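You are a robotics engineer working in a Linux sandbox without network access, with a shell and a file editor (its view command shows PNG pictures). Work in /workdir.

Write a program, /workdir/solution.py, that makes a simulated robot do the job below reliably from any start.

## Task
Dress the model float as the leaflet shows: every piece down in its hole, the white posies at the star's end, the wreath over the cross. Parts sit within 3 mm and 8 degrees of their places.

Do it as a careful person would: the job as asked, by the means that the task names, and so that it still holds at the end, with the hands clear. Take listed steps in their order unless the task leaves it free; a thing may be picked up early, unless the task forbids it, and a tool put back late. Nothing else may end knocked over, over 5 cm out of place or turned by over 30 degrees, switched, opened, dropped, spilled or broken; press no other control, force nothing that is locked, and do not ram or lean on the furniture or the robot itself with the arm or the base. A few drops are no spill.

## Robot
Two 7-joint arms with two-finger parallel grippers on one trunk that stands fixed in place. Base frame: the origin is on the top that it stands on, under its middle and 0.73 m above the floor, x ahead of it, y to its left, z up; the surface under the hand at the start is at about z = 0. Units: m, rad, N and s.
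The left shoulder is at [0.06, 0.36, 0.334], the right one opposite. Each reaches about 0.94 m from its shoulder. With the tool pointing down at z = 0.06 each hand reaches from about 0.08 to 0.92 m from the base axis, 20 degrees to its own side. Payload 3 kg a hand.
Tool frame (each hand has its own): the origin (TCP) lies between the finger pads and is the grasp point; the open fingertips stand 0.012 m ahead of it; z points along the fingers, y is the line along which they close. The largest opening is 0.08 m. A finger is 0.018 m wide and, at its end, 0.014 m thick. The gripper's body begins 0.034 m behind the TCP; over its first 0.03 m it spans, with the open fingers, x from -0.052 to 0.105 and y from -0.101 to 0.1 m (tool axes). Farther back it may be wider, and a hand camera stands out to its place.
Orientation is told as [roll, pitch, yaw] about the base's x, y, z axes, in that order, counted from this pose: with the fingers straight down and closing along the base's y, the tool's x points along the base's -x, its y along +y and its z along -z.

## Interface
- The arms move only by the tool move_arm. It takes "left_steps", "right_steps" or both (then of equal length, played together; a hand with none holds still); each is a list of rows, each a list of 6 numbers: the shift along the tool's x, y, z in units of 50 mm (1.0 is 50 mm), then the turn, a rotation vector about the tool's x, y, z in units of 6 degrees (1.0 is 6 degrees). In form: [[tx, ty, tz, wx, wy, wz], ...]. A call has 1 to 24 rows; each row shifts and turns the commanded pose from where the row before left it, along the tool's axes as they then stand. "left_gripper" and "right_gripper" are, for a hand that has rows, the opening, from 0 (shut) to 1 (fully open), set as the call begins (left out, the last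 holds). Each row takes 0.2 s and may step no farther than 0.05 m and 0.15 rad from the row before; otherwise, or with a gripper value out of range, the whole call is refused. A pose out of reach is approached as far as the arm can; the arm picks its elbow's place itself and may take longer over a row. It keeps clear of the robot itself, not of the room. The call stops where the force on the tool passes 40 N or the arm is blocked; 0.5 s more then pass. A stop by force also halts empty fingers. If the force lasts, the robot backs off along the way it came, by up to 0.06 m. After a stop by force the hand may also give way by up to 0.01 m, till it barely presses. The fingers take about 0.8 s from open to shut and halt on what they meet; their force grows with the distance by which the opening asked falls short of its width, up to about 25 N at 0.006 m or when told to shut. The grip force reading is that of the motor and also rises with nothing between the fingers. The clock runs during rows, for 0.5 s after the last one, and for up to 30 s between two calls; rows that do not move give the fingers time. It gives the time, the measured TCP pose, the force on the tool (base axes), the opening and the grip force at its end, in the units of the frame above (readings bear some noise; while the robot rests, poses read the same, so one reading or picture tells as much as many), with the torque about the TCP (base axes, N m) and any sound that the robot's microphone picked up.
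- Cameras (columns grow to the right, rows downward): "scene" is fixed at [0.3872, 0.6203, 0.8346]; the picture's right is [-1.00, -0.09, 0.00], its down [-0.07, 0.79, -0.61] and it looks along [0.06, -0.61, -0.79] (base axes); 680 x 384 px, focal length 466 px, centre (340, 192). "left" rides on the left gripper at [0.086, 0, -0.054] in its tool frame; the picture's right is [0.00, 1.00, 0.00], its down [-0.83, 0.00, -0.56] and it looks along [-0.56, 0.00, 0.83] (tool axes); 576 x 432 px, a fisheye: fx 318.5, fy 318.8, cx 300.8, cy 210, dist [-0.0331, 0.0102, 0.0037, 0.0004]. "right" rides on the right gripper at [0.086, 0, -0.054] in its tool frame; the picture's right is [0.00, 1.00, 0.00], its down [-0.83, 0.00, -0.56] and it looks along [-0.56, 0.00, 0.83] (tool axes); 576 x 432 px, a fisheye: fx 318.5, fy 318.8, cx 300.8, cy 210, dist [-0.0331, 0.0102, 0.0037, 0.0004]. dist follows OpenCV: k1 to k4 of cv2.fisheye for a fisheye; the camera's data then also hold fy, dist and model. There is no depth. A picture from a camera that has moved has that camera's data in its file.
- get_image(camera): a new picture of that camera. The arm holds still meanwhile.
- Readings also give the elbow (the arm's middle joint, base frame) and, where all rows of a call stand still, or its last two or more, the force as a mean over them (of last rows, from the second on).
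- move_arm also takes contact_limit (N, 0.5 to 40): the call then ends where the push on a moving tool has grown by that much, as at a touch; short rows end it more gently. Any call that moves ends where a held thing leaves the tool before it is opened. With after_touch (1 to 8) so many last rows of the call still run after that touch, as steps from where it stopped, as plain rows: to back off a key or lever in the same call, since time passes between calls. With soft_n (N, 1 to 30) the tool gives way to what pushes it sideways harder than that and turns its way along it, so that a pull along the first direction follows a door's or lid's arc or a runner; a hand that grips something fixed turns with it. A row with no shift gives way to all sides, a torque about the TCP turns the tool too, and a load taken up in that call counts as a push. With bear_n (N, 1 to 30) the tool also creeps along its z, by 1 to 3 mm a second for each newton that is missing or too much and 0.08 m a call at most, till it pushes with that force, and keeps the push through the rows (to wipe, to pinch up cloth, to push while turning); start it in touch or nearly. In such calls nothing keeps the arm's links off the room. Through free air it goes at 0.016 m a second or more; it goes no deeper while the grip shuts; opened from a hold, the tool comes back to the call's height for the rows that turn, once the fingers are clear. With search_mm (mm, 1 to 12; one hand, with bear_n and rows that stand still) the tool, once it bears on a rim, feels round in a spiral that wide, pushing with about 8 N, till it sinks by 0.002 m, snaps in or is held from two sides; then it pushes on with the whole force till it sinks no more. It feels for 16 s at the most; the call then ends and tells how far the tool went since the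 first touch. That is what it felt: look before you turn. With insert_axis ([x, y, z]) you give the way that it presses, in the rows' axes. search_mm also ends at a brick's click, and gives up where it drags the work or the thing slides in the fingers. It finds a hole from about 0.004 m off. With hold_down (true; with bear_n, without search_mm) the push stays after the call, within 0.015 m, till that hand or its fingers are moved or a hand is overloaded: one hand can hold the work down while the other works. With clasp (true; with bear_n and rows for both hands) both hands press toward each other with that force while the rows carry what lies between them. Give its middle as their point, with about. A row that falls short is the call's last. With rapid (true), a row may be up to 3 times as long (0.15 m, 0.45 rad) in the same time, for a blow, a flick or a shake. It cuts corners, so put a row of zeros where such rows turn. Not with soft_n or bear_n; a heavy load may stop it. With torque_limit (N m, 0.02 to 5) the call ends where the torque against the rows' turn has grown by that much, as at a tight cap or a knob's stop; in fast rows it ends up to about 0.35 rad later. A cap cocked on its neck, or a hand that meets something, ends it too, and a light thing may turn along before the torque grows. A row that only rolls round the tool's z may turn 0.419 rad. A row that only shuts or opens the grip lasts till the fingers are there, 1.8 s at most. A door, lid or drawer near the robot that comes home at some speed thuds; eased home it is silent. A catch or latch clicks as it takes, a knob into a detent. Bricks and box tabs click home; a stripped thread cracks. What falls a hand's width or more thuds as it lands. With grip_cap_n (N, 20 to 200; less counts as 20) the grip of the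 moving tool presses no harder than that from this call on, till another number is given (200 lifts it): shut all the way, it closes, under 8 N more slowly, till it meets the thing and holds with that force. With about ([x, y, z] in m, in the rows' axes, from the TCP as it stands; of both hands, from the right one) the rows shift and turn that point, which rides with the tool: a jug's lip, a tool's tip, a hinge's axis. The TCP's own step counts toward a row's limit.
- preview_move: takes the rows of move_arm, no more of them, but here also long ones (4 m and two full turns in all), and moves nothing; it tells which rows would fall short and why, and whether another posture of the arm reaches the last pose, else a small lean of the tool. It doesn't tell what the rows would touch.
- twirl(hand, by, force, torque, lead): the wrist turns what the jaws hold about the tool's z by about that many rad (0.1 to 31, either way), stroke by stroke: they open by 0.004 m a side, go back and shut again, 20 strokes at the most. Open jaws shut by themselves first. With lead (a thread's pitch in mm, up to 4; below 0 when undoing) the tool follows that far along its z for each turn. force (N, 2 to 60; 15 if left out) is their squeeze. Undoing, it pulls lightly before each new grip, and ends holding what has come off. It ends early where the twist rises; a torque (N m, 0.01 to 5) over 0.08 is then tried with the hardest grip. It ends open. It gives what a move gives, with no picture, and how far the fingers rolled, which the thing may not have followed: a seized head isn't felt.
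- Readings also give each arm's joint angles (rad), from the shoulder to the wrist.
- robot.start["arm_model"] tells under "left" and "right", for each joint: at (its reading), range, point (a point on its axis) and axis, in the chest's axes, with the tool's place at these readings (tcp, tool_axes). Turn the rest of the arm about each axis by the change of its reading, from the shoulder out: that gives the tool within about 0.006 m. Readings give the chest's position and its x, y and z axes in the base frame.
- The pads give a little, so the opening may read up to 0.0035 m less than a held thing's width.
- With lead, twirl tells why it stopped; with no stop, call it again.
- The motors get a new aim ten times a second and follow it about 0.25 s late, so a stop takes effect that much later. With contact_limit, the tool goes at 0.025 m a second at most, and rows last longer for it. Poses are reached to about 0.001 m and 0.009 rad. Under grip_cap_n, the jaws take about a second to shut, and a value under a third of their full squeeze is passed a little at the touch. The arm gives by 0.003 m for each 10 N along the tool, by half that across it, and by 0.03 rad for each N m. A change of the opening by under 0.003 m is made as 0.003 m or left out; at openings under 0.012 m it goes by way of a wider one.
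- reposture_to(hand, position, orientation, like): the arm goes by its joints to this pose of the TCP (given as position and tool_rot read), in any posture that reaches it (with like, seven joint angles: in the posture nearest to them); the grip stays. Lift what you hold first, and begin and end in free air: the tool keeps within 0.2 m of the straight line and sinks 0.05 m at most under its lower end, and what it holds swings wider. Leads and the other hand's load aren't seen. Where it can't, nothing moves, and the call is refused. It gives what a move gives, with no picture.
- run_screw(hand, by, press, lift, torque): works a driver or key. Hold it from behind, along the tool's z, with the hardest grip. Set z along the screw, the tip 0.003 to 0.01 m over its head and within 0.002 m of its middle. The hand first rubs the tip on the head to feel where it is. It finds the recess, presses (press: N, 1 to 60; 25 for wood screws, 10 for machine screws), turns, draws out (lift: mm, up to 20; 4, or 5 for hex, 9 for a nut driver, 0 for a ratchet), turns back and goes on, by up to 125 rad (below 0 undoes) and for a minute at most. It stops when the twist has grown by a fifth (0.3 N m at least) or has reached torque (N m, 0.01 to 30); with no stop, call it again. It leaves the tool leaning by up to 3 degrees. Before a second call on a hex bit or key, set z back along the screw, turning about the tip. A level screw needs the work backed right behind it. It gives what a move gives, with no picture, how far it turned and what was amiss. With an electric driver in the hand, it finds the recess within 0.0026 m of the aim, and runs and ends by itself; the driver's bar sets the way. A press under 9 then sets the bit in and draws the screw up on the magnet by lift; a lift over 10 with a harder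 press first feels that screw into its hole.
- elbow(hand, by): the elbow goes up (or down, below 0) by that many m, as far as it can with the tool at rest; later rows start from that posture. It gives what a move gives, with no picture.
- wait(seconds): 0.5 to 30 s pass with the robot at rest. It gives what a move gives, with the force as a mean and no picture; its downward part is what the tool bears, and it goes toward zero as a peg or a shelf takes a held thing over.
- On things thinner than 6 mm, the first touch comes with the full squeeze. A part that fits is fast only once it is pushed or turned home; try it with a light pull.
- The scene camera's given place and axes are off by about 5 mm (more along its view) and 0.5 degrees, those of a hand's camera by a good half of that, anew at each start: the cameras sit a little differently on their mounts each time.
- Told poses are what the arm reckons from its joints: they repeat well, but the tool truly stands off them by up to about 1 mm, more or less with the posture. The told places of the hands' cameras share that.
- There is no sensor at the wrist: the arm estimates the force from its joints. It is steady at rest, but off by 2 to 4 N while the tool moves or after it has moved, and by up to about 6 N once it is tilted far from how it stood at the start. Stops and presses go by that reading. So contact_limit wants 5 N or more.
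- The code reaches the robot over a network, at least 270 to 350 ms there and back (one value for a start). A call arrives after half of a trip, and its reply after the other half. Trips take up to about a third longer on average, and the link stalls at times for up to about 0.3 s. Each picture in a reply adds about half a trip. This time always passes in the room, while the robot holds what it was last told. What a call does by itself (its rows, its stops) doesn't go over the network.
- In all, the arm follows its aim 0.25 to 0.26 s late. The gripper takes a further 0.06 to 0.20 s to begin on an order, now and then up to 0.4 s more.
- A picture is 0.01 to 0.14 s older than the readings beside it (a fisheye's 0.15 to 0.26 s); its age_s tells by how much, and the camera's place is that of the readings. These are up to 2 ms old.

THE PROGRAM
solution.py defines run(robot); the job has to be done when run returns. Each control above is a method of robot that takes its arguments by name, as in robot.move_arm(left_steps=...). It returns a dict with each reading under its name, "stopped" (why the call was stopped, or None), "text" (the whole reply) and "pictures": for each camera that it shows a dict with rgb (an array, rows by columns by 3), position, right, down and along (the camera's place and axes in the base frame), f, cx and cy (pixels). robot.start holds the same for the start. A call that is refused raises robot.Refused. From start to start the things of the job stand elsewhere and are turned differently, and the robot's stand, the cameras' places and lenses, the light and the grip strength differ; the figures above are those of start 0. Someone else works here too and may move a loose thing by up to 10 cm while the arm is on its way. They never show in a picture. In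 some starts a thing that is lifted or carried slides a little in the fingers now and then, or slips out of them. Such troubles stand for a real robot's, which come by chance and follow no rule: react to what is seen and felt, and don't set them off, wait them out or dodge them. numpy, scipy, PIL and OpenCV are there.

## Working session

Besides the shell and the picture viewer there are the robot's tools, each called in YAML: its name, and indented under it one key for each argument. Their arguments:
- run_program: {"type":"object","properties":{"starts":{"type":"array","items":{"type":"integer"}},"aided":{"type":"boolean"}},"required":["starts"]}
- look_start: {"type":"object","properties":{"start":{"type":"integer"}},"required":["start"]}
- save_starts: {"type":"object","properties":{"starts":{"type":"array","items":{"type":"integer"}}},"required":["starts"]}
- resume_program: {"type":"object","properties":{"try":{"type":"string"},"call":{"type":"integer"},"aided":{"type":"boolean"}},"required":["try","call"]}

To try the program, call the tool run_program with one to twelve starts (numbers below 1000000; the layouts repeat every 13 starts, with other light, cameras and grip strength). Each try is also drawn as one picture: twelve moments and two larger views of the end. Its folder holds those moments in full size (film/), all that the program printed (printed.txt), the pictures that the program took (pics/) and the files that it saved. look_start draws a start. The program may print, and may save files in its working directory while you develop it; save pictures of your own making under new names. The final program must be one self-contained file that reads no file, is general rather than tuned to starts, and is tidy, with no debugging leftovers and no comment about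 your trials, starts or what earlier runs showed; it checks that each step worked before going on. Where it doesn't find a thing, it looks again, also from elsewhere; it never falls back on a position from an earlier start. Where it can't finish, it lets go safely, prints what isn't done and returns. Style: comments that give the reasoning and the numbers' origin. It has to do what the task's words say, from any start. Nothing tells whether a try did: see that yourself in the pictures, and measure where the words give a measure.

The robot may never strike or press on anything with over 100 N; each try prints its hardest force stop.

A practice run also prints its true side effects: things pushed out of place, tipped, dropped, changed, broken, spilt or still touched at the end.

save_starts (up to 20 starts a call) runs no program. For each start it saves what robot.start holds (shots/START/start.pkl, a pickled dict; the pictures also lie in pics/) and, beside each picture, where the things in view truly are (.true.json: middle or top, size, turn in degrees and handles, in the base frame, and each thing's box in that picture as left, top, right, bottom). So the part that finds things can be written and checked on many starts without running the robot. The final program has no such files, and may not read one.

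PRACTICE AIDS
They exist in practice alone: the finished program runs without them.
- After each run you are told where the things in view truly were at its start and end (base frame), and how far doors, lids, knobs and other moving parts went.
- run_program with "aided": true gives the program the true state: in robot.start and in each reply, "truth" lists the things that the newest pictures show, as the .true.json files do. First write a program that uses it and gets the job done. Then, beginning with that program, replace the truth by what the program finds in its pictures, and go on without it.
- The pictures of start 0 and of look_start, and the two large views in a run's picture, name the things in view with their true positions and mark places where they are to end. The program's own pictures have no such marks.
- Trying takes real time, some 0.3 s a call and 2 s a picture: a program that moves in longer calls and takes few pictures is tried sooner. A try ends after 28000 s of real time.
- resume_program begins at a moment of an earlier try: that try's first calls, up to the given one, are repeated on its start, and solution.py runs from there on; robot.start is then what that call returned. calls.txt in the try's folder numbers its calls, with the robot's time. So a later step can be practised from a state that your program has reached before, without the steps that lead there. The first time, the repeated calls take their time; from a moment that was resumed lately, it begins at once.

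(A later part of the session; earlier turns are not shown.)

```bash
cd /workdir && cat src/70_job.py
```

```text
# ---------------------------------------------------------------- the job

# The sweep over the table: the spot that a camera looks at, its heading (degrees) and its lean (rad).
# Each part of the table shows in three pictures or more, and the headings differ enough to calibrate by.
SWEEP = {"right": [(0.66, -0.3, 45, 0), (0.7, -0.15, 0, 0.15), (0.55, -0.38, -45, 0),
                   (0.43, 0, -60, 0.1), (0.43, 0, 45, 0), (0.43, 0.02, 110, 0.3)],
         "left": [(0.3, 0.3, 0, 0.1), (0.45, 0.02, 45, 0), (0.43, 0, -45, 0),
                  (0.4, 0.02, -120, 0.2), (0.15, 0.17, -135, 0.25), (0.2, 0.2, -45, 0)]}
# How far a piece may be from where it was gripped (tool axes), and how far from a guess once it has slid.
# The pads hold it far more truly than one picture can tell its distance or its lean.
FIRM = np.array([1 * MM, 0.7 * MM, 0.1 * MM, 0.2 * DEG, 0.2 * DEG, 2 * DEG])
SLID = np.array([2.5 * MM, 0.7 * MM, 2.5 * MM, 1 * DEG, 5 * DEG, 2 * DEG])
THINNEST = 4 * MM  # the least opening that an 8 mm pin can read
PATIENCE = 8   # setbacks in a row before a step is put off
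ROUNDS = 2     # times that the steps are gone through


class Job:
    def __init__(self, robot):
        readings = dict(robot.start)
        self.arms = left, right = [Arm(robot, side, readings) for side in ("left", "right")]
        left.other, right.other = right, left
        self.scene, self.sure = None, False  # what lies where, and whether that still holds
        self.setbacks, self.tried = 0, []    # since the last success: their number, and the tool poses that the hand came down to

    # ------------------------------------------------------------ moving and looking

    def travel(self, arm, posture, heights, opening=None):
        """Take the arm to a posture; the fingers move only once they are up."""
        corners = find_path(arm, posture, heights)
        way = list(arm.forward(np.vstack([evenly(corners), posture]))[0])
        by_joints = np.abs(np.diff(corners, axis=0)).max() > 0.5
        if (by_joints or opening and opening > arm.width + 5 * MM) and not arm.is_at(way[0], 4 * MM):
            arm.expect_free(arm.follow([way.pop(0)]))
        if by_joints:
            for corner in corners[1:]:
                arm.turn_joints(corner)
            way = way[-1:]
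        if not arm.is_at(way[-1], 4 * MM) or opening is not None and abs(opening - arm.width) > 2 * MM:
            arm.expect_free(arm.follow(way, opening=opening))

    def park(self, arm, work, heights):
        """Have the arm wait at home while the other works at a pose. Its shoulder isn't turned with the other hand near it."""
        waiting = waiting_postures(arm, work[None])[0]
        if np.abs(waiting - arm.joints)[:6].max() > 0.4:
            if near_foot(arm, arm.other.tool):
                self.travel(arm.other, home(arm.other), heights)
            self.travel(arm, waiting, heights)

    def go(self, arm, goal, heights, opening=None, work=None):
        """Take the tool to the goal, in the posture that suits the pose where it will then work."""
        work = goal if work is None else work
        posture, spare = arm.solve(goal[None], reachable(arm, work[None], heights)[1], 6)
        if spare[0] < 0:
            raise Hitch(f"the {arm.side} hand can't reach its aim")
        self.park(arm.other, work, heights)
        self.travel(arm, posture[0], heights, opening)

    def look(self, arm, expected=None):
        """A picture, in which the load is measured first: it may have slid."""
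        view = arm.look()
        if arm.load:
            self.find_load(arm, view, expected)
        view.robot_parts += [holder.held for holder in self.arms if holder.load]
        return view

    def look_at(self, arm, target, heading, lean=0.45, distance=0.2, heights=None):
        """Take the camera over a target; unless told otherwise, so high that a thing that was moved isn't hit."""
        scenery = None if heights is UNSEEN else self.scene.heights()
        heights, target = heights or self.scene.safe_heights(), np.asarray(target)
        self.go(arm, viewpoint(arm, target, heading, lean, distance, heights, scenery), heights,
                opening=None if arm.load else OPEN)
        return self.look(arm)

    def find_load(self, arm, view, expected):
        load, tool = arm.load, arm.tool
        if arm.width < THINNEST:
            arm.load = None
            raise Trouble(f"the {load.kind} has slipped out of the fingers")
        others = self.scene.around(arm.held, 0)
        best = Fit(load.model, tool @ load.gripped, [view], FIRM, tool, others, spreads=(5, 2.5, 1.5))
        if best.support < 0.65:
            # It slides between the pads and turns about the line that they close along.
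            slides = RANDOM.normal(size=(1500, 6)) * (7 * MM, 0, 11 * MM, 0, 12 * DEG, 0)
            poses = tool @ pose(slides[:, :3], rot(slides[:, 3:])) @ load.gripped
            backdrop = [Backdrop(view, self.scene.table, self.scene.things)]
            guesses = list(poses[np.argsort(-judge(backdrop, load.model, poses, every=2)[0])[:6]])
            guesses += [tool @ between(load.gripped, load.untouched, share) for share in (0, 0.5, 1)]
            guesses += [] if expected is None else [expected]
            slid = max((Fit(load.model, T, [view], SLID, tool, others, spreads=(6, 4, 2.5, 1.5)) for T in guesses),
                       key=lambda fit: fit.support)
            # A piece that hasn't slid may seem up to 3.5 mm off in such a loose fit.
            if slid.support > best.support + 0.1 and not sits_at(load.kind, slid.T, tool @ load.gripped, 3.5 * MM, 4 * DEG):
                best, load.gripped = slid, inv(tool) @ slid.T
        load.T, load.support = inv(tool) @ best.T, best.support

    # ------------------------------------------------------------ taking stock

    def survey(self):
        """Look over the whole table from above all that can stand on it, then nearer by for what is still missing."""
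        sweeps = {arm: [] for arm in self.arms}
        for arm in self.arms:
            if arm.width < THINNEST:
                arm.load = None
        for arm in self.arms:
            shift = RANDOM.uniform(-25, 25) if self.scene else 0  # a second sweep shouldn't miss what the first did
            for x, y, heading, lean in SWEEP[arm.side]:
                with contextlib.suppress(Hitch):
                    sweeps[arm].append(self.look_at(arm, (x, y, 0), (heading + shift) * DEG, lean, 0.39, UNSEEN))
            if len(sweeps[arm]) < 4:
                raise Trouble(f"the {arm.side} camera couldn't look over the table")
        views = [view for arm in self.arms for view in sweeps[arm]]
        untuned = [arm for arm in self.arms[::-1] if not arm.calibrated]
        for arm in untuned:
            arm.mount[:], arm.white[:] = np.eye(4), table_colour(sweeps[arm])
        scene = Scene(views, self.arms)
        for arm in untuned:
            calibrate(scene.float, sweeps[arm], arm.mount)
        backdrops = scene.take_stock(views, self.scene)
        self.scene = scene
        for arm in untuned:
            self.tune(arm, sweeps[arm])
        for place in scene.hiding_places(backdrops) if scene.lacks() else []:
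            if scene.lacks():
                with contextlib.suppress(Hitch):
                    self.search(place)
        self.sure = True

    def tune(self, arm, far_views):
        """Near views of the float tell a camera's shift on its mount from its turn; far ones alone can't."""
        scene, facing_in = self.scene, -arm.sign * 45 * DEG
        views = [self.look_at(arm, spot(scene.float.T, (0, 0, 0.09)), facing_in + turn * DEG, lean, 0.19, scene.heights())
                 for turn, lean in ((-90, 0.5), (0, 0.3), (90, 0.5))]
        calibrate(scene.float, far_views + views, arm.mount, scene.but(scene.float))
        for view in views:
            scene.confirm([view])
        arm.calibrated = True

    def search(self, place, guesses=()):
        """Look at a place from three sides for missing pieces, with the arm that is half stretched there."""
        scene = self.scene
        arm = min(self.arms, key=lambda arm: abs(np.linalg.norm((place - arm.points[0])[:2]) - 0.45) + bool(arm.load))
        out = place - arm.points[0]
        views = [self.look_at(arm, place, np.arctan2(out[1], out[0]) + turn * DEG, 0.35, 0.26) for turn in (-80, 0, 80)]
        scene.confirm(views)
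        scene.find_pieces([Backdrop(view, scene.table, scene.things) for view in views], guesses)

    def find_again(self, piece):
        """Find a piece that was let go of or pushed; it may have rolled on."""
        missing = self.scene.missing(piece.kind)
        self.search(piece.centre, [Thing(piece.kind, piece.model, piece.T, FREE)])
        if self.scene.missing(piece.kind) >= missing:
            raise Trouble(f"the {piece.kind} isn't where it was left")

    def measure(self, piece, views):
        """Find the piece and what stands near it as this hand's camera sees them."""
        scene = self.scene
        scene.confirm(views[-1:])
        for other in scene.loose:
            if other is not piece and np.linalg.norm(other.centre - piece.centre) < 0.16:
                fit = Fit(other.model, other.T, views, other.slack / 2, others=scene.around(other))
                if fit.count > 25 and fit.support > 0.55 and (other.slack is FLAT or len(views) > 2):
                    other.T = fit.T
        fit = scene.fit(piece, views[-1:] if piece.slack is FLAT else views, spreads=(6, 4, 2, 1.5))
        if fit.support < 0.35:
            raise Trouble(f"the {piece.kind} isn't where it was")

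    def inspect(self):
        """Whether every piece shows in its place, seen from the float's four sides. Those that don't are struck out."""
        scene, views = self.scene, []
        for arm in self.arms:
            for turn in (0, 90):
                views.append(self.look_at(arm, spot(scene.float.T, (0, 0, 0.12)), -arm.sign * (45 + turn) * DEG, 0.6, 0.3))
        scene.confirm(views)
        for place, piece in list(scene.seated.items()):
            fit = Fit(piece.model, piece.T, views, FREE / 2, others=scene.around(piece), spreads=(4, 2, 1.5))
            if fit.count > 30 and (fit.support < 0.35 or not sits_at(piece.kind, fit.T, piece.T, 3 * MM)):
                del scene.seated[place]
        return len(scene.seated) == len(PLACES)

    # ------------------------------------------------------------ taking a piece

    def best_first(self, moves):
        """Picks or pushes by their merit; those like one that led nowhere come later."""
        def merit(move):
            return move.merit - sum(0.5 + 2 * (angle(T[:3, 0], move.tool[:3, 0]) < 15 * DEG) for T in self.tried
                                    if np.linalg.norm((T - move.tool)[:3, 3]) < 0.02)
        return sorted(moves, key=merit, reverse=True)

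    def choose_pick(self, pieces, places, arms):
        """The best way to take one of the pieces that leads on to one of the places; else one to lay it down by."""
        scene, spare, seen = self.scene, [], set()
        for grips in (square_grips, askew_grips):
            picks = self.best_first([pick for piece in pieces for pick in list_picks(piece, scene.but(piece), arms, grips)])
            for pick in picks if places else []:
                load = pick.load
                like = (pick.arm, pick.site, *np.round(load.T[:3, 2], 1), round(load.T[2, 3] / (3 * MM)),
                        *np.round(load.T[:3, 0] * bool(TURNS[load.kind]), 1))
                if like not in seen and len(seen) < 40:
                    seen.add(like)
                    if (pick.site.role == "head" and self.choose_place(pick.arm, load, places)
                            or pick.site.role == "foot" and plan_handover(pick.arm, load, scene.safe_heights())):
                        return pick
            spare += picks
            if any(pick.margin > 3 * MM for pick in spare):
                break
        for pick in spare:  # only a hand that stands across the piece by 40 degrees can lean far enough to lay it flat
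            pick.merit += 4 * min(angle(pick.tool[:3, 2], -pick.piece.T[:3, 2]), 45 * DEG)
        return next(iter(self.best_first(spare)), None)

    def choose_push(self, piece, arms):
        if piece.T[2, 2] > 0.99 and piece.T[2, 3] > 0.015:  # it stands in a hole
            return None
        return next(iter(self.best_first(list_pushes(piece, self.scene.but(piece), arms, self.scene.table))), None)

    def choose_clearing(self, piece):
        """A pick or a push that takes a neighbour out of the hand's way to the piece."""
        scene = self.scene
        fixed, neighbours = [*scene.fixtures, *scene.seated.values()], [other for other in scene.loose if other is not piece]
        picks = [pick for grips in (square_grips, askew_grips) for pick in list_picks(piece, fixed, self.arms, grips)]
        crowds = sorted((in_the_way(pick, neighbours) for pick in self.best_first(picks)[:60]), key=len)
        for other in dict.fromkeys(other for crowd in crowds for other in crowd):
            if move := self.choose_pick([other], [], self.arms) or self.choose_push(other, self.arms):
                return move
        return None

    def hover(self, move, choose):
        """Measure a piece from near by, choose the move anew and bring the hand over its start. Gives that move, or None."""
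        arm, piece, scene = move.arm, move.piece, self.scene
        self.tried.append(move.tool)
        # One view places a piece that rests on a known level; a leaning one needs views from several sides.
        views = [self.look_at(arm, piece.centre, heading_of(move.tool) + turn * DEG)
                 for turn in ((0,) if piece.slack is FLAT else (-70, 70, 0))]
        self.measure(piece, views)
        for _ in range(3):
            self.tried.pop()
            if not (move := choose()):
                raise Hitch(f"seen from near by, the {piece.kind} can't be got at")
            self.tried.append(move.tool)
            self.go(arm, clear_above(move.start, None, scene.heights(), 0.03), scene.heights(), move.opening, move.tool)
            before, point = piece.T, spot(inv(piece.T), move.tool[:3, 3])
            views.append(self.look(arm))
            self.measure(piece, views)
            shift = spot(piece.T - before, point)
            if np.linalg.norm(shift) < 2 * MM:
                break
        move.tool = shifted(move.tool, shift)
        return move

    def take(self, pick, places):
        arm, piece = pick.arm, pick.piece
        pick = self.hover(pick, lambda: self.choose_pick([piece], places, [arm]))
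        if not arm.feel_to([pick.start, pick.tool]):
            arm.withdraw(ahead(arm.tool, -0.01))
            raise Trouble(f"the hand met something on its way to the {piece.kind}")
        self.close_on(arm, piece, pick.site, pick.opening)
        self.scene.loose.remove(piece)
        arm.withdraw(raised(arm.tool, 0.03))
        self.look(arm)

    def close_on(self, arm, piece, site, opening):
        arm.grip(0)
        # The pads give by up to 3.5 mm; a piece that is gripped askew may turn square only once it is lifted.
        if not site.width - 6 * MM < arm.width < max(site.width + 5 * MM, opening - 4 * MM):
            arm.grip(opening)
            arm.withdraw(ahead(arm.tool, -RUN_IN))
            raise Trouble(f"the fingers didn't close on the {piece.kind} as they should")
        arm.load = Load(piece, arm.tool, site, opening)

    def push(self, push):
        arm, piece = push.arm, push.piece
        push = self.hover(push, lambda: self.choose_push(piece, [arm]))
        if not arm.feel_to([push.tool]):
            arm.withdraw(raised(arm.tool, 0.02))
            raise Trouble(f"the hand met something on its way down to the {piece.kind}")
        arm.feel_to([shifted(push.tool, push.stroke)])
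        piece.T = shifted(piece.T, (arm.tool - push.tool)[:3, 3] * (1, 1, 0))
        back = shifted(arm.tool, -4 * MM * unit(push.stroke))
        arm.follow([back, raised(back, 0.03)], step=0.006, preview=False)
        self.scene.loose.remove(piece)
        self.find_again(piece)

    def lay_down(self, arm):
        scene, load = self.scene, arm.load
        tool = plan_rest(arm, load, scene.things, scene.table)
        scene.confirm([self.look_at(arm, spot(tool @ load.T, load.model.centre), heading_of(tool))])
        tool = plan_rest(arm, load, scene.things, scene.table)  # it may have slid on the way
        self.go(arm, clear_above(tool, load, scene.heights(), 0.02), scene.heights(), work=tool)
        arm.feel_to([tool])
        piece, arm.load = arm.held, None
        arm.grip(max(load.opening, arm.width + 2 * FINGER_GAP))
        arm.withdraw(raised(arm.tool, 0.04))
        self.find_again(piece)

    def hand_over(self, giver, give, take):
        """The other hand takes the piece by its head, from where its own camera sees it."""
        taker, load, site, heights = giver.other, giver.load, SITES[giver.load.kind][0], self.scene.safe_heights()
        planned, grip = load.T, inv(give @ load.T) @ take
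        self.go(giver, give, heights)
        self.look(giver)
        if not sits_at(load.kind, load.T, planned, 2.5 * MM):
            return  # it has slid, so the meeting is planned anew
        piece, views = giver.held, []
        self.travel(taker, taker.solve(ahead(piece.T @ grip, -0.09)[None], taker.solve(take[None])[0], 6)[0][0], heights, site.opening)
        try:
            for back in (0.035, 0):
                views.append(taker.look())
                fit = Fit(piece.model, giver.held.T, views, np.array([2.5 * MM] * 3 + [2 * DEG] * 3), spreads=(6, 4, 2, 1.5))
                if fit.support < 0.35:
                    raise Hitch(f"the {load.kind} isn't where the {giver.side} hand should hold it")
                piece.T = fit.T if TURNS[load.kind] else turned_like(fit.T, piece.T, 0)
                if not taker.feel_to([ahead(piece.T @ grip, -back)]):
                    raise Hitch("the hands met")
            self.close_on(taker, piece, site, site.opening)
        except Trouble:
            taker.withdraw(ahead(take, -0.1), step=0.02)
            self.look(giver)
            raise
        giver.load = None
        giver.grip(load.opening + 4 * MM)
        giver.withdraw(ahead(giver.tool, -0.08), step=0.02)
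        self.look(taker)

    # ------------------------------------------------------------ putting it in

    def choose_place(self, arm, load, places):
        """The first of the places that the load can be put into, and the tool's pose for that."""
        scene = self.scene
        for place in places:
            if place.kind == load.kind:
                goal = scene.goal(place)
                tool = plan_place(arm, load, goal, spot_map(scene.things, goal[:3, 3]), scene.heights())
                if tool is not None:
                    return place, tool
        return None

    def measure_goal(self, place, view):
        """Where the piece is to end as this camera sees it; what carries it stands a little loose in its own hole."""
        scene = self.scene
        scene.confirm([view])
        if not place.on:
            return scene.goal(place)
        carrier = scene.seated[place.on]
        play = np.array([MM, MM, 1e-6, 1 * DEG, 1 * DEG, 3 * DEG])
        fit = Fit(carrier.model, carrier.T, [view], play, carrier.T, scene.around(carrier), spreads=(4, 2, 1.5))
        return (fit.T if fit.support > 0.4 else carrier.T) @ inv(place.on.T) @ place.T

    def seat(self, arm, place, tool):
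        scene, load = self.scene, arm.load
        scene.confirm([self.look_at(arm, scene.goal(place)[:3, 3], heading_of(tool))])
        if not (choice := self.choose_place(arm, load, [place])):
            return
        goal, tool = scene.goal(place), choice[1]
        near = spot_map(scene.things, goal[:3, 3])
        depth = -near.room(carry(goal, load.model.cloud), MM).min()  # how far it has to go in
        # A square peg that didn't go in is tried turned a little, one way and then the other.
        twist = flat_pose(0, 0, 0, bool(TURNS[load.kind]) * (0, 0, 3, -3, 6, -6)[load.misses % 6] * DEG)
        self.go(arm, clear_above(tool, load, scene.heights(), depth + 0.02), scene.heights(), work=tool)
        for lift in (depth + 4 * MM, -2 * MM):
            goal = turned_like(self.measure_goal(place, self.look(arm)), arm.held.T, TURNS[load.kind])
            tool = goal @ twist @ inv(load.T)
            if not clearance(near, raised(tool, 6 * MM)[None], load.opening)[0]:
                return  # it has slid, so the way in is planned anew
            arm.feel_to([raised(tool, max(depth + 4 * MM, arm.tool[2, 3] - tool[2, 3])), raised(tool, lift)], step=0.02 if lift > 0 else 0.004)
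        if arm.tool[2, 3] - tool[2, 3] > 5 * MM:  # on the rim it would stand 12 mm high
            arm.feel_for_hole()
        self.look(arm, expected=goal)
        if not sits_at(load.kind, arm.held.T @ inv(twist), goal, 5.5 * MM, 8 * DEG):
            arm.withdraw(raised(arm.tool, depth + 0.02))
            load.misses += 1
            raise Hitch(f"the {load.kind} doesn't go into its place")
        arm.load = None
        arm.grip(load.opening)
        arm.withdraw(raised(arm.tool, 0.05), step=0.0125)
        view = self.look(arm)
        piece = Thing(load.kind, load.model, goal, SETTLED * (1, 1, 1, 1, 1, 4))
        fit = scene.fit(piece, [view], spreads=(4, 2, 1.5))
        if fit.support < 0.35 or not sits_at(load.kind, piece.T, goal, 3 * MM):
            raise Trouble(f"the {load.kind} didn't stay in its place")
        scene.seat(place)

    # ------------------------------------------------------------ the whole

    def due(self, step):
        """The step's open places that can be filled; after three setbacks another one comes first."""
        seated = self.scene.seated
        places = [place for place in PLACES if place.step == step and place not in seated and (not place.on or place.on in seated)]
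        turn = self.setbacks // 3 % max(len(places), 1)
        return places[turn:] + places[:turn]

    def advance(self, places):
        """Do the next thing toward filling one of the places."""
        scene = self.scene
        if arm := next((arm for arm in self.arms if arm.load), None):
            wanted = arm.load.support > 0.4 and arm.load.misses < 6 and any(place.kind == arm.load.kind for place in places)
            if wanted and (choice := self.choose_place(arm, arm.load, places)):
                self.seat(arm, *choice)
            elif wanted and (meetings := plan_handover(arm, arm.load, scene.safe_heights())):
                self.hand_over(arm, *meetings[RANDOM.integers(len(meetings)) if self.setbacks else 0])
            else:
                self.lay_down(arm)
            return
        pieces = [piece for piece in scene.loose if any(piece.kind == place.kind for place in places)]
        if not pieces:
            raise Trouble(f"no {places[0].kind} is to be seen")
        move = self.choose_pick(pieces, places, self.arms)
        for piece in pieces:
            move = move or self.choose_push(piece, self.arms) or self.choose_clearing(piece)
        if isinstance(move, Pick):
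            self.take(move, places if move.piece in pieces else [])
        elif move:
            self.push(move)
        else:
            self.search(pieces[0].centre)
            raise Hitch(f"the {pieces[0].kind} can't be got at")

    def fill(self, step):
        """Fill the places of one step of the leaflet. After a trouble, and after every fourth hitch, the table is surveyed anew."""
        self.setbacks, self.tried, moves = 0, [], 0
        while self.setbacks < PATIENCE and moves < 3 * PATIENCE:
            try:
                if not self.sure:
                    self.survey()
                if not (places := self.due(step)):
                    return
                self.advance(places)
                moves += 1
                if len(self.due(step)) < len(places):
                    self.setbacks, self.tried, moves = 0, [], 0
            except Trouble as trouble:
                print(f"Setback: {trouble}.")
                self.setbacks += 1
                self.sure = self.sure and isinstance(trouble, Hitch) and self.setbacks % 4 > 0

    def run(self):
        for _ in range(ROUNDS):
            for step in sorted({place.step for place in PLACES}):
                self.fill(step)
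            with contextlib.suppress(Trouble):
                if self.scene and self.inspect():
                    break
            self.sure = False
        for arm in self.arms:
            with contextlib.suppress(Trouble):
                if arm.load:
                    self.lay_down(arm)
            with contextlib.suppress(Trouble):
                self.park(arm, arm.other.tool, UNSEEN)
        left_open = [place.kind for place in PLACES if not self.scene or place not in self.scene.seated]
        print("Not in place: " + ", ".join(left_open) + "." if left_open else "The float is dressed.")


def run(robot):
    Job(robot).run()
```

```bash
cd /workdir && cat src/60_plans.py
```

```text
# ---------------------------------------------------------------- paths

def forearm_is_clear(arm, q, heights):
    """For n postures: whether the forearm keeps off the things on the table."""
    return heights.room(arm.balls(q)[:, :7], LINK + 0.01).min(1) > LINK


def keeps_off_stand(arm, q):
    hand = carry(arm.forward(q)[0], ROUGH_HAND[ROUGH_HAND[:, 2] < -0.1])
    return (KEEP_OUT_MAP.room(arm.balls(q)[:, :7], LINK - 0.015).min(1) > 0.04) & (KEEP_OUT_MAP.room(hand, 0).min(1) > 0)


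def arm_is_clear(arm, q, heights):
    return forearm_is_clear(arm, q, heights) & keeps_off_stand(arm, q)


def bulk(load):
    """Points on the hand and on what it holds, in the tool frame."""
    return ROUGH_HAND if load is None else np.vstack([ROUGH_HAND, carry(load.T, load.model.cloud[::5])])


def gap_between(arm, q, other_q):
    """For n postures of both arms: the least distance between them and what they hold, roughly."""
    tools, others = arm.forward(q)[0], arm.other.forward(other_q)[0]
    mine, theirs = arm.balls(q), arm.other.balls(other_q)
    gaps = [np.linalg.norm(mine[:, :, None] - theirs[:, None], axis=-1).min((1, 2)) - 2 * LINK]
    for own, balls, hand, load in ((tools, mine, others, arm.load), (others, theirs, tools, arm.other.load)):
        gaps.append(OPEN_HAND.distance(carry(inv(hand), balls)).min(1) - LINK)
        if np.linalg.norm((own - hand)[:, :3, 3], axis=1).min() < 0.4:
            gaps.append(OPEN_HAND.distance(carry(inv(hand) @ own, bulk(load)[::2])).min(1))
    return np.min(gaps, axis=0)


def evenly(corners):
    """Postures at most 0.1 rad apart from each corner to the next."""
    return np.vstack([corners[0], *(np.linspace(a, b, int(np.abs(b - a).max() / 0.1) + 2)[1:] for a, b in zip(corners, corners[1:]))])


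def find_path(arm, posture, heights):
    """The corners of the way across to a posture, at the lowest safe height; it is reached straight up and left straight down."""
    ends, points, other = np.array([arm.joints, posture]), bulk(arm.load), arm.other.joints[None]
    tools = np.array([arm.tool, arm.forward(ends)[0][1]])
    levels = tools[:, 2, 3].min() + np.array([0, 0.03, 0.06, 0.1, 0.14, 0.18, 0.23, 0.28, 0.34])
    (ups, spare_up), (downs, spare_down) = (arm.solve(shifted(T, np.outer(np.maximum(levels - T[2, 3], 0), UP)), q, 6)
                                            for T, q in zip(tools, ends))
    straight = [[ups[k], downs[k]] for k in np.flatnonzero((spare_up > 0) & (spare_down > 0))]
    # If the even way is barred, one that swings out through the arm's home may be free.
    bent = [[up, np.r_[home(arm)[:6], (up[6] + down[6]) / 2], down] for up, down in straight]
    best, best_gap = None, -np.inf
    for corners in straight + bent:
        q = evenly(corners)
        swept = carry(arm.forward(q)[0], points)
        # The arm lags by a quarter second, which cuts 2 cm off the corners.
        if heights.room(swept, 0.025).min() > 0.015 and forearm_is_clear(arm, q, heights).all():
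            # The robot guards against meeting itself, but may then refuse; so of the ways, the one with most room is taken.
            gap = gap_between(arm, evenly([ends[0], *corners, posture]), other).min()
            gap -= 0.1 * (KEEP_OUT_MAP.room(swept, 0).min() < 0 or not keeps_off_stand(arm, q).all())
            if gap > best_gap + 0.005:
                best, best_gap = corners, gap
            if gap > min(0.05, gap_between(arm, ends, other).min() - 0.005):
                break
    if best is None:
        raise Hitch(f"the {arm.side} arm has no free way")
    return best


def home(arm):
    """The posture in which an arm waits: drawn in, high on its own side and out of the other's way."""
    return np.array([arm.turn_toward(arm.points[0] + (0.9, 0.42 * arm.sign, 0)), -0.6, 0, 2.5, 0, 1.25, arm.REST[6]])


def near_foot(arm, tools):
    return np.linalg.norm(tools[..., :2, 3] - arm.points[0, :2], axis=-1) < 0.3


def waiting_postures(arm, tools):
    """The postures at home while the other hand is at these poses.

    Near this arm's foot, its wide shoulder is turned out of the way, and the third joint undoes the first one's
    turn. The upper arm keeps some lean: upright, the two joints would line up and the robot couldn't tell them apart.
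    """
    turn = np.clip(arm.turn_toward(tools[:, :3, 3]) - home(arm)[0], -2.6, 2.6)
    tucked = np.outer(turn, (1, 0, -1, 0, 0, 0, 0)) + np.outer(np.cos(turn), (0, 0, 0, 0.3, 0, 0, 0)) + (0, 0.3, 0, -0.6, 0, 0, 0)
    return home(arm) + tucked * near_foot(arm, tools)[:, None]


def reachable(arm, tools, heights):
    """How far the joints stay from their ends, at the poses and 8 cm above them (below 0: the arm can't be there), and the postures."""
    spares, postures = np.full(len(tools), -np.inf), np.zeros((len(tools), 7))
    waiting, open_ = waiting_postures(arm.other, tools), np.arange(len(tools))
    for swivel in (0, -0.7, 0.7, 1.6):
        q, spare = arm.solve(tools[open_], swivel=swivel)
        spare = np.minimum(spare, arm.solve(raised(tools[open_], 0.08), q, 6)[1])
        # The robot's guard wants a few centimetres between the arms: 6 cm counts as 0.4 rad, which is plenty.
        gap = np.minimum(gap_between(arm, q, waiting[open_]), np.linalg.norm(arm.balls(q)[..., :2], axis=2).min(1) - LINK + 0.015)
        room = np.where(arm_is_clear(arm, q, heights), 0.04 + 6 * gap, -1.0)
        worth = np.minimum(spare, room) - 0.05 * abs(swivel)
        better = worth > spares[open_]
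        spares[open_[better]], postures[open_[better]] = worth[better], q[better]
        open_ = open_[(spare > 0) & (room < np.minimum(spare, 0.3))]  # laying the elbow over may take the forearm past the trunk's post
        if not len(open_):
            break
    return spares, postures


def heading_of(tool):
    """The way that the hand's camera faces."""
    return np.arctan2(-tool[0, 1], tool[1, 1])


def viewpoint(arm, target, heading, lean, distance, heights, scenery=None):
    """A tool pose from which the camera looks at the target, as near to the wish as the arm and the things allow."""
    turn, tilt = np.mgrid[-np.pi:np.pi:24j, -0.6:0.6:5j].reshape(2, -1)
    turn -= turn[np.abs(turn).argmin()]
    looking_down = np.array([[0, 1, 0], [1, 0, 0], [0, 0, -1]])
    axes = rot(np.outer(heading + turn, UP)) @ rot(np.outer(lean + tilt, (0, -1, 0))) @ looking_down
    reach = np.full(len(turn), float(distance))
    for _ in range(4):
        tools = pose(target - axes[:, :, 2] * reach[:, None], axes) @ inv(CAMERA)
        short = 0.017 - heights.room(carry(tools, bulk(arm.load)), 0.025).min(1)
        reach += np.clip(short + MM, 0, 0.2) / -axes[:, 2, 2]
    spare, q = reachable(arm, tools, heights)
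    merit = -np.abs(turn) - 5 * tilt ** 2 - 8 * reach + 2 * np.minimum(spare, 0.4)
    if scenery:
        sight = target - axes[:, None, :, 2] * np.arange(0.05, 0.25, 0.01)[:, None]
        merit -= 3 * (np.minimum(scenery.room(sight, 0), KEEP_OUT_MAP.room(sight, 0)).min(1) < 0)
    good = (spare > 0.12) & (short < 0) & (KEEP_OUT_MAP.room(carry(tools, bulk(arm.load)), 0.02).min(1) > 0)
    if not good.any():
        raise Hitch(f"the {arm.side} camera can't be brought over that spot")
    return tools[np.argmax(np.where(good, merit, -np.inf))]


def clear_above(tool, load, heights, least):
    """The pose raised by so much at least, and till the hand and its load are over all that is near."""
    return raised(tool, max(least, 0.017 - heights.room(carry(tool, bulk(load)), 0.025).min()))


# ---------------------------------------------------------------- grips

FINGER_GAP = 3.5 * MM  # on each side of a piece; its place is known to a millimetre or so


class Site:
    """A place for the pads: the TCP's height on the piece's axis, the width there, and the way the fingers close.

    `across` is "x" or "y" of the piece, "round" for any way round the axis, or "z" for end to end.
    """

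    def __init__(self, role, height, width, across):
        self.role, self.height, self.width, self.across = role, height * MM, width * MM, across
        self.opening = min(self.width + 2 * FINGER_GAP, OPEN)


# A piece can be pushed home by its "head". From its "foot" the other hand can take its head.
# Held by any other site, it can at least be laid down where there is more room.
SITES = {
    "mound": [Site("head", 14, 54, "round"), Site("head", 21.5, 53, "round"), Site("foot", -14, 17.6, "x"), Site("foot", -14, 17.6, "y")],
    "knocker": [Site("head", 23, 12, "y"), Site("foot", -2, 42, "x"), Site("other", 8.5, 41, "z")],
    "candlestick": [Site("head", 31, 18, "round"), Site("foot", 1.5, 23.5, "round"), Site("foot", -4, 23.5, "round"),
                    Site("other", 14, 52, "z")],
    "white posy": [Site("head", 45, 29, "round"), Site("foot", 17, 22.5, "round"), Site("other", 24, 72, "z")],
    "lantern": [Site("head", 50, 28, "round"), Site("foot", 23, 24, "round"), Site("foot", 1.5, 23.5, "round")],
    "taper": [Site("head", 34, 12, "round"), Site("foot", 0, 12, "round")],
    "cross": [Site("head", 106, 13, "x"), Site("head", 100, 12, "y"), Site("foot", 15, 12, "x")],
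    "wreath": [Site("head", 14, 40, "round")],
}
SITES["pink posy"] = SITES["white posy"]
PITCHES = {"head": [0] + [s * p for p in range(10, 51, 10) for s in (-1, 1)],
           "foot": [s * p for p in range(60, 181, 15) for s in (-1, 1)], "other": [0]}
RUN_IN = 0.025  # the last stretch to a piece goes along the fingers


def grips_at(kind, site, turn_step, pitches):
    """Tool poses in the piece's frame. At pitch 0 the fingers point along the axis, from the head to the pin."""
    if site.across == "z":
        frames = [rot(UP * a) @ rot((s * np.pi / 2, 0, 0)) for a in np.arange(0, 360, turn_step) * DEG for s in (-1, 1)]
        pitches = [0]
    else:
        turns = {"round": np.arange(0, 360, turn_step), "y": (0, 180), "x": (90, 270)}[site.across]
        frames = [rot(UP * a * DEG) @ FINGERS_DOWN for a in turns]
    pitched = pose((0, 0, site.height), np.array(frames)[None] @ rot(np.outer(pitches, (0, DEG, 0)))[:, None])
    # The piece must not touch the palm, nor the fingers while they stand open.
    hand = Model(gripper_solids(site.opening), spacing=None)
    fits = hand.distance(carry(inv(pitched[:, 0]), MODELS[kind].cloud)).min(1) > 1.5 * MM
    return pitched[fits].reshape(-1, 4, 4)


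def ahead(T, by):
    """The pose moved along the fingers."""
    return T @ pose(np.multiply.outer(by, UP))


def plan_handover(giver, load, heights):
    """Poses for both hands at which the other one can take the load by its head."""
    taker = giver.other
    site = SITES[load.kind][0]
    grips = load.T @ grips_at(load.kind, site, 15, [0, -12, 12])
    hand = Model(gripper_solids(load.opening), spacing=None)
    points = np.vstack([fingers(site.opening, 4), BODY[::4]])
    gaps = np.min([hand.distance(carry(ahead(grips, -back), points)).min(1) for back in (0, 0.03, 0.06)], axis=0)
    grips = grips[gaps >= min(gaps.max(), 6 * MM) - 0.1 * MM]
    if gaps.max() < 3 * MM:
        return []
    # Draw places between the arms, with the piece's head leaning to the taker.
    n = 800
    lean = rot(UP * (taker.sign * np.pi / 2 + RANDOM.uniform(-1.6, 1.6, (n, 1)))) @ rot(np.outer(RANDOM.uniform(0, 1.7, n), (0, 1, 0)))
    pieces = pose(RANDOM.uniform((0.36, -0.1, 0.2), (0.56, 0.1, 0.36), (n, 3)), lean @ rot(UP * RANDOM.uniform(-np.pi, np.pi, (n, 1))))
    gives = pieces @ inv(load.T)
    gives = gives[(gives[:, 2, 2] < 0.1) & (gives[:, 1, 2] * taker.sign > 0.2)]
    gives = np.repeat(gives, 4, axis=0)
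    takes = gives @ grips[RANDOM.integers(len(grips), size=len(gives))]
    low = np.minimum(heights.room(carry(gives, bulk(load)), 0.025).min(1), heights.room(carry(takes, ROUGH_HAND), 0.025).min(1))
    gives, takes = gives[low > 0.03], takes[low > 0.03]
    if not len(gives):
        return []
    (q_give, spare_give), (q_take, spare_take) = giver.solve(gives), taker.solve(takes)
    spare = np.min([spare_give, spare_take, giver.solve(ahead(gives, -0.08), q_give, 6)[1],
                    taker.solve(ahead(takes, -0.1), q_take, 6)[1]], axis=0)
    links = np.linalg.norm(giver.balls(q_give)[:, :, None] - taker.balls(q_take)[:, None], axis=-1).min((1, 2))
    good = (spare > 0.15) & (links > 2 * LINK + 0.05) & arm_is_clear(giver, q_give, heights) & arm_is_clear(taker, q_take, heights)
    strain = ((q_give - giver.REST) ** 2 + (q_take - taker.REST) ** 2) @ (giver.PULL + 0.03)
    merit = np.minimum(spare, 0.5) - 0.2 * strain - takes[:, 2, 3]
    return [(gives[k], takes[k]) for k in np.argsort(-merit) if good[k]][:6]


def plan_place(arm, load, goal, near, wide):
    """The best tool pose that puts the load at the goal or turned alike, or None. `near` is a fine map of that spot.

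    A piece drops its last millimetres by itself if the fingertips touch down first. One that is
    already in the fingers gets more leeway, lest a millimetre of error undo the plan it was taken by.
    """
    count, taken = TURNS[load.kind] or 36, load is arm.load
    tools = goal @ pose((0, 0, 0), rot(np.outer(np.arange(count) * 2 * np.pi / count, UP))) @ inv(load.T)
    if tools[0, 2, 2] > -np.cos((62 if taken else 56) * DEG):
        return None
    margin = clearance(near, raised(tools, (4.5 if taken else 2) * MM), load.opening)
    spare, q = reachable(arm, tools, wide)
    merit = 200 * np.minimum(margin, 6 * MM) + 2 * np.minimum(spare, 0.5) - 0.2 * np.abs(q[:, 6] - arm.joints[6])
    good = (margin >= (1 if taken else 2) * MM) & (spare > (0.08 if taken else 0.14))
    return tools[np.argmax(np.where(good, merit, -np.inf))] if good.any() else None


def squareness(site, piece_axes, tool_axes):
    """The direction in the piece that the fingers should close along, of those that the site allows the nearest."""
    closing = tool_axes[..., :, 1]
    axis = piece_axes[:, "xyz".find(site.across)]  # "round" gives the last, z
    along = (closing @ axis)[..., None]
    return unit(closing - along * axis if site.across == "round" else along * axis)


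def askew_grips(piece, site, heights):
    """Tool poses and openings that fit into corners where the hand can't line up with the piece.

    The fingers close up to 42 degrees off square, and the piece turns square as they shut. Each row of
    numbers is the hand's lean and heading, the grip's shift along the piece, and how much less deep it is.
    """
    cloud = carry(piece.T, piece.model.cloud)

    def grips(rows):
        tools = ahead(pose(carry(piece.T, np.outer(site.height + rows[:, 3], UP)), leaning(rows)), -rows[:, 4])
        x, y, z = np.abs(carry(inv(tools), cloud) + (0, 0, 0.1)).T
        passed = (x < 11.5 * MM) & (z < 0.114)
        openings = 2 * ((y * passed).max(0) + FINGER_GAP)
        skew = angle(squareness(site, piece.T[:3, :3], tools[:, :3, :3]), tools[:, :3, 1])
        return tools, openings, skew, (skew < 42 * DEG) & (openings < OPEN) & ~((z < 0.068) & (x < 56 * MM)).any(0)

    def merit_of(rows):
        tools, openings, skew, fits = grips(rows)
        merit = -3 * skew - np.hypot(rows[:, 0], rows[:, 1]) - 60 * np.abs(rows[:, 3]) - 80 * rows[:, 4]
        body, tips = carry(tools[fits], BODY[::3]), carry(tools[fits], fingers(openings[fits], 4))
        body = np.concatenate([body, body[:, ::2] - RUN_IN * tools[fits, None, :3, 2]], 1)
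        for margin, weight in ((3 * MM, 3), (4.5 * MM, 1)):
            short = np.hstack([margin + MM - heights.room(body, margin), 1.8 * MM - heights.room(tips, margin)])
            merit[fits] -= weight * np.sqrt(np.clip(short / (5 * MM), 0, 1).sum(1))
        return np.where(fits, merit, -np.inf)

    # The fingertips have to pass a round piece's axis by 3 mm, or they squeeze it out.
    slide, shallow = 0 if site.across == "z" else 5 * MM, (12 if site.across in "xy" else 9) * MM
    tools, openings, _, fits = grips(best_of(merit_of, (-0.8, -0.8, -4, -slide, 0), (0.8, 0.8, 4, slide, shallow))[0])
    return tools[fits], openings[fits]


def square_grips(piece, site, heights):
    """Tool poses and openings for all the grips that line up with the piece."""
    tools = piece.T @ grips_at(piece.kind, site, 7.5, PITCHES[site.role])
    tools = tools[tools[:, 2, 2] < -0.5]
    # A low piece is taken a little above its axis, so that the fingertips stay off what it lies on.
    short = 1.6 * MM - heights.room(carry(tools, fingers(site.opening, 3)), 0).min(1, initial=1)
    tools = ahead(tools, np.maximum(short, 0) / tools[:, 2, 2])[short < 6 * MM]
    return tools, np.full(len(tools), site.opening)


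class Load(Thing):
    """A piece in the fingers, posed in the tool frame: as it was gripped, and as it was last seen."""

    def __init__(self, piece, tool, site, opening):
        super().__init__(piece.kind, piece.model, inv(tool) @ piece.T)
        # The pads turn it square and centre it.
        self.untouched, middle = self.T, spot(self.T, UP * site.height)
        square = swing(squareness(site, self.T[:3, :3], np.eye(3)), np.eye(3)[1])
        self.T = self.gripped = pose(middle * (1, 0, 1), square) @ shifted(self.T, -middle)
        self.opening, self.support, self.misses = opening, 1.0, 0


class Pick:
    """A way to take a piece: with which arm, at which site, tool pose and opening, and how good a way it is."""

    def __init__(self, piece, arm, site, tool, opening, margin, merit):
        self.piece, self.arm, self.site, self.tool = piece, arm, site, tool
        self.opening, self.margin, self.merit = opening, margin, merit

    @property
    def start(self):
        return ahead(self.tool, -RUN_IN)

    @property
    def load(self):
        return Load(self.piece, self.tool, self.site, self.opening)


def list_picks(piece, others, arms, grips=square_grips):
    """All ways to take the piece that keep clear of the others."""
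    without, within = spot_map(others, piece.centre), Heights([piece], piece.centre, 0.1, MM)
    wide, picks = table_map(others), []
    for rank, site in enumerate(SITES[piece.kind]):
        tools, openings = grips(piece, site, without)
        before = ahead(tools, -RUN_IN)
        margin = np.minimum(clearance(without, tools, openings), clearance(without, before, openings))
        good = (margin >= 2 * MM) & (tools[:, 2, 2] < -np.cos(51 * DEG))
        good &= within.room(carry(before, fingers(openings, 3)), MM).min(1, initial=1) > 0
        # An upright hand is the easiest to place with, and its camera should look down rather than along.
        skew = angle(squareness(site, piece.T[:3, :3], tools[:, :3, :3]), tools[:, :3, 1])
        merit = (300 * np.minimum(margin, 4.5 * MM) + 50 * margin - 2.5 * angle(tools[:, :3, 2], -UP) + 0.5 * tools[:, 2, 0]
                 - 6 * skew - 0.3 * rank - {"head": 0, "foot": 2, "other": 4}[site.role])
        best = np.argsort(np.where(good, -merit, np.inf))[:min(good.sum(), 200)]
        for arm in arms if len(best) else []:
            spare, q = reachable(arm, tools[best], wide)
            ease = 2 * np.minimum(spare, 0.4) - 0.1 * np.abs(q[:, 6] - arm.joints[6]) + arm.sign * piece.centre[1]
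            picks += [Pick(piece, arm, site, tools[k], openings[k], margin[k], merit[k] + ease[i])
                      for i, k in enumerate(best) if spare[i] > 0.12]
    return picks


# ---------------------------------------------------------------- making room

def in_the_way(pick, pieces):
    """Those of the pieces that the hand would meet."""
    tools = np.array([pick.tool, pick.start])
    hand = carry(tools, np.vstack([BODY, fingers(pick.opening)])).reshape(-1, 3)
    return [piece for piece in pieces if np.linalg.norm((piece.centre - pick.piece.centre)[:2]) < 0.2
            and Heights([piece], piece.centre, 0.09, 2 * MM).room(hand, 4 * MM).min() < MM]


def roominess(heights, table, points, level):
    """How much space these places leave for the fingers (6 cm is enough) and the palm (13 cm), and to the table's edge."""
    heights = heights.at_least(KEEP_OUT_MAP.map)
    return (2 * np.minimum(heights.apart(points, level + 0.008), 0.06) + np.minimum(heights.apart(points, level + 0.045), 0.13)
            + 3 * np.minimum(table.inside_by(points), 0.07) + 0.3 * np.minimum(table.inside_by(points), 0.2))


def plan_rest(arm, load, things, table):
    """A tool pose that lays the load on an open part of the table, as flat as the hand can lean for."""
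    rows = RANDOM.uniform((-0.8, -0.8, -np.pi), (0.8, 0.8, np.pi), (3000, 3))
    tools, lean = pose((0, 0, 0), leaning(rows)), np.hypot(rows[:, 0], rows[:, 1])
    lowest = np.minimum(carry(tools @ load.T, load.model.corners)[..., 2].min(1) - 0.5 * MM,
                        carry(tools, np.vstack([fingers(load.opening, 9), BODY[::9]]))[..., 2].min(1) - 3 * MM)
    centres = spot(tools @ load.T, load.model.centre)
    tools = shifted(tools, -np.c_[centres[:, :2], lowest])
    tools = tools[np.argsort(centres[:, 2] - lowest + 0.004 * lean + (lean > 50 * DEG))[:100]]
    wide, spots = table_map(things), np.mgrid[0.05:0.9:0.02, -0.7:0.7:0.02, 0:1].reshape(3, -1).T
    merit = (roominess(wide, table, spots, 0) - 0.05 * np.linalg.norm(spots - arm.tool[:3, 3], axis=1)
             - 0.5 * np.maximum(np.abs(np.linalg.norm((spots - arm.points[0])[:, :2], axis=1) - 0.5) - 0.17, 0))
    for _ in range(8):
        place = spots[merit.argmax()]
        there = shifted(tools, place)
        near = spot_map(things, place)
        spare = reachable(arm, there, wide)[0] * (near.room(carry(there @ load.T, load.model.cloud), 0.01).min(1) > 0)
        good = np.flatnonzero((spare > 0.2) & (clearance(near, there, load.opening) >= 2 * MM))
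        if len(good):
            return there[good[0]]
        merit[np.linalg.norm(spots - place, axis=1) < 0.06] = -np.inf
    raise Hitch(f"there is no room to lay the {load.kind} down")


class Push:
    """A way to shove a piece with a fingertip: the hand comes down at the tool pose and moves by the stroke."""

    def __init__(self, piece, arm, tool, opening, stroke, merit):
        self.piece, self.arm, self.tool, self.opening, self.stroke, self.merit = piece, arm, tool, opening, stroke, merit

    @property
    def start(self):
        return self.tool


def list_strokes(piece, others, near, table):
    """Level shifts that are open to the piece, each with the room that it wins; the best first."""
    axis, cloud = piece.T[:3, 2], carry(piece.T, piece.model.cloud)
    turns = np.arange(48) * 7.5 * DEG + np.arctan2(axis[1], axis[0])
    strokes = np.stack([np.cos(turns), np.sin(turns), 0 * turns], 1)[:, None] * np.arange(1, 10)[:, None] * 0.01
    # Shrunk by 3 mm, a wall doesn't bar the way of a piece that slides along it.
    sunk = min(near.room(cloud, -3 * MM).min(), 0) - 3 * MM
    free = np.cumprod(near.room(cloud + strokes[:, :, None], -3 * MM).min(2) > sunk, axis=1) > 0
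    points = carry(piece.T, np.outer([site.height for site in SITES[piece.kind][:2]], UP))
    wide, level = table_map(others), cloud[:, 2].min()
    won = (roominess(wide, table, points + strokes[:, :, None], level) - roominess(wide, table, points, level)).mean(2)
    if not TURNS[piece.kind] and abs(axis[2]) < 0.5:  # pushed from the side, a round piece rolls on and on
        won *= np.where(np.abs(np.sin(turns - turns[0])) < 0.3, 1, 0.3)[:, None]
    won = np.where(free, won - 0.1 * np.linalg.norm(strokes, axis=2), 0)
    return [(strokes[k, won[k].argmax()], won[k].max()) for k in np.argsort(-won.max(1)) if won[k].max() > 0.025]


def list_pushes(piece, others, arms, table):
    """Ways to shove the piece to where there is more room.

    The hand comes down as far as it can. Each row of numbers is its lean and heading, its
    opening, and where one fingertip stands: along the stroke and across it, from the piece's middle.
    """
    without, within = spot_map(others, piece.centre), Heights([piece], piece.centre, 0.24, MM)
    wide, pushes = table_map(others), []
    for stroke, won in list_strokes(piece, others, without, table)[:10]:
        way, side = unit(stroke), np.cross(UP, unit(stroke))
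        passed, soon = without.along(stroke).at_least(within.map), within.along(way * 9 * MM)

        def hands(rows, every):
            openings = np.where(rows[:, 3] > 0.012, rows[:, 3], 0)
            tools = pose(piece.centre + rows[:, 4:] @ [way, side], leaning(rows))
            tools = shifted(tools, -tools[:, :3, 1] * (openings[:, None] / 2 + 7 * MM) - tools[:, :3, 2] * 12 * MM)
            tips = carry(tools, fingers(openings, every))
            lift = np.outer(-np.minimum(passed.room(carry(tools, BODY[::every]), 3 * MM).min(1) - 3 * MM,
                                        passed.room(tips, 3 * MM).min(1) - 1.5 * MM), UP)
            tips += lift[:, None]
            bite = -soon.room(tips, 0)
            touch = bite > 0
            off_line = np.abs((((tips - piece.centre) @ side) * touch).sum(1)) / np.maximum(touch.sum(1), 1)
            merit = np.minimum(bite.max(1), 10 * MM) - 0.5 * off_line - 0.003 * np.hypot(rows[:, 0], rows[:, 1])
            return shifted(tools, lift), openings, merit - 0.2 * np.maximum(np.abs(rows[:, 5]) - 0.01, 0)

        rows = best_of(lambda rows: hands(rows, 3)[2], (-0.7, -0.7, -4, -0.02, -piece.model.radius - 0.02, -0.02),
                       (0.7, 0.7, 4, 0.06, piece.model.radius, 0.02))[0]
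        tools, openings, merit = hands(rows, 1)
        good = np.flatnonzero(merit > 2 * MM)
        for arm in arms if len(good) else []:
            spare = np.minimum(reachable(arm, tools[good], wide)[0], reachable(arm, shifted(tools[good], stroke), wide)[0])
            pushes += [Push(piece, arm, tools[k], openings[k], stroke, 300 * merit[k] + 20 * won) for k in good[spare > 0.12]]
        if len(pushes) > 40:
            break
    return pushes
```

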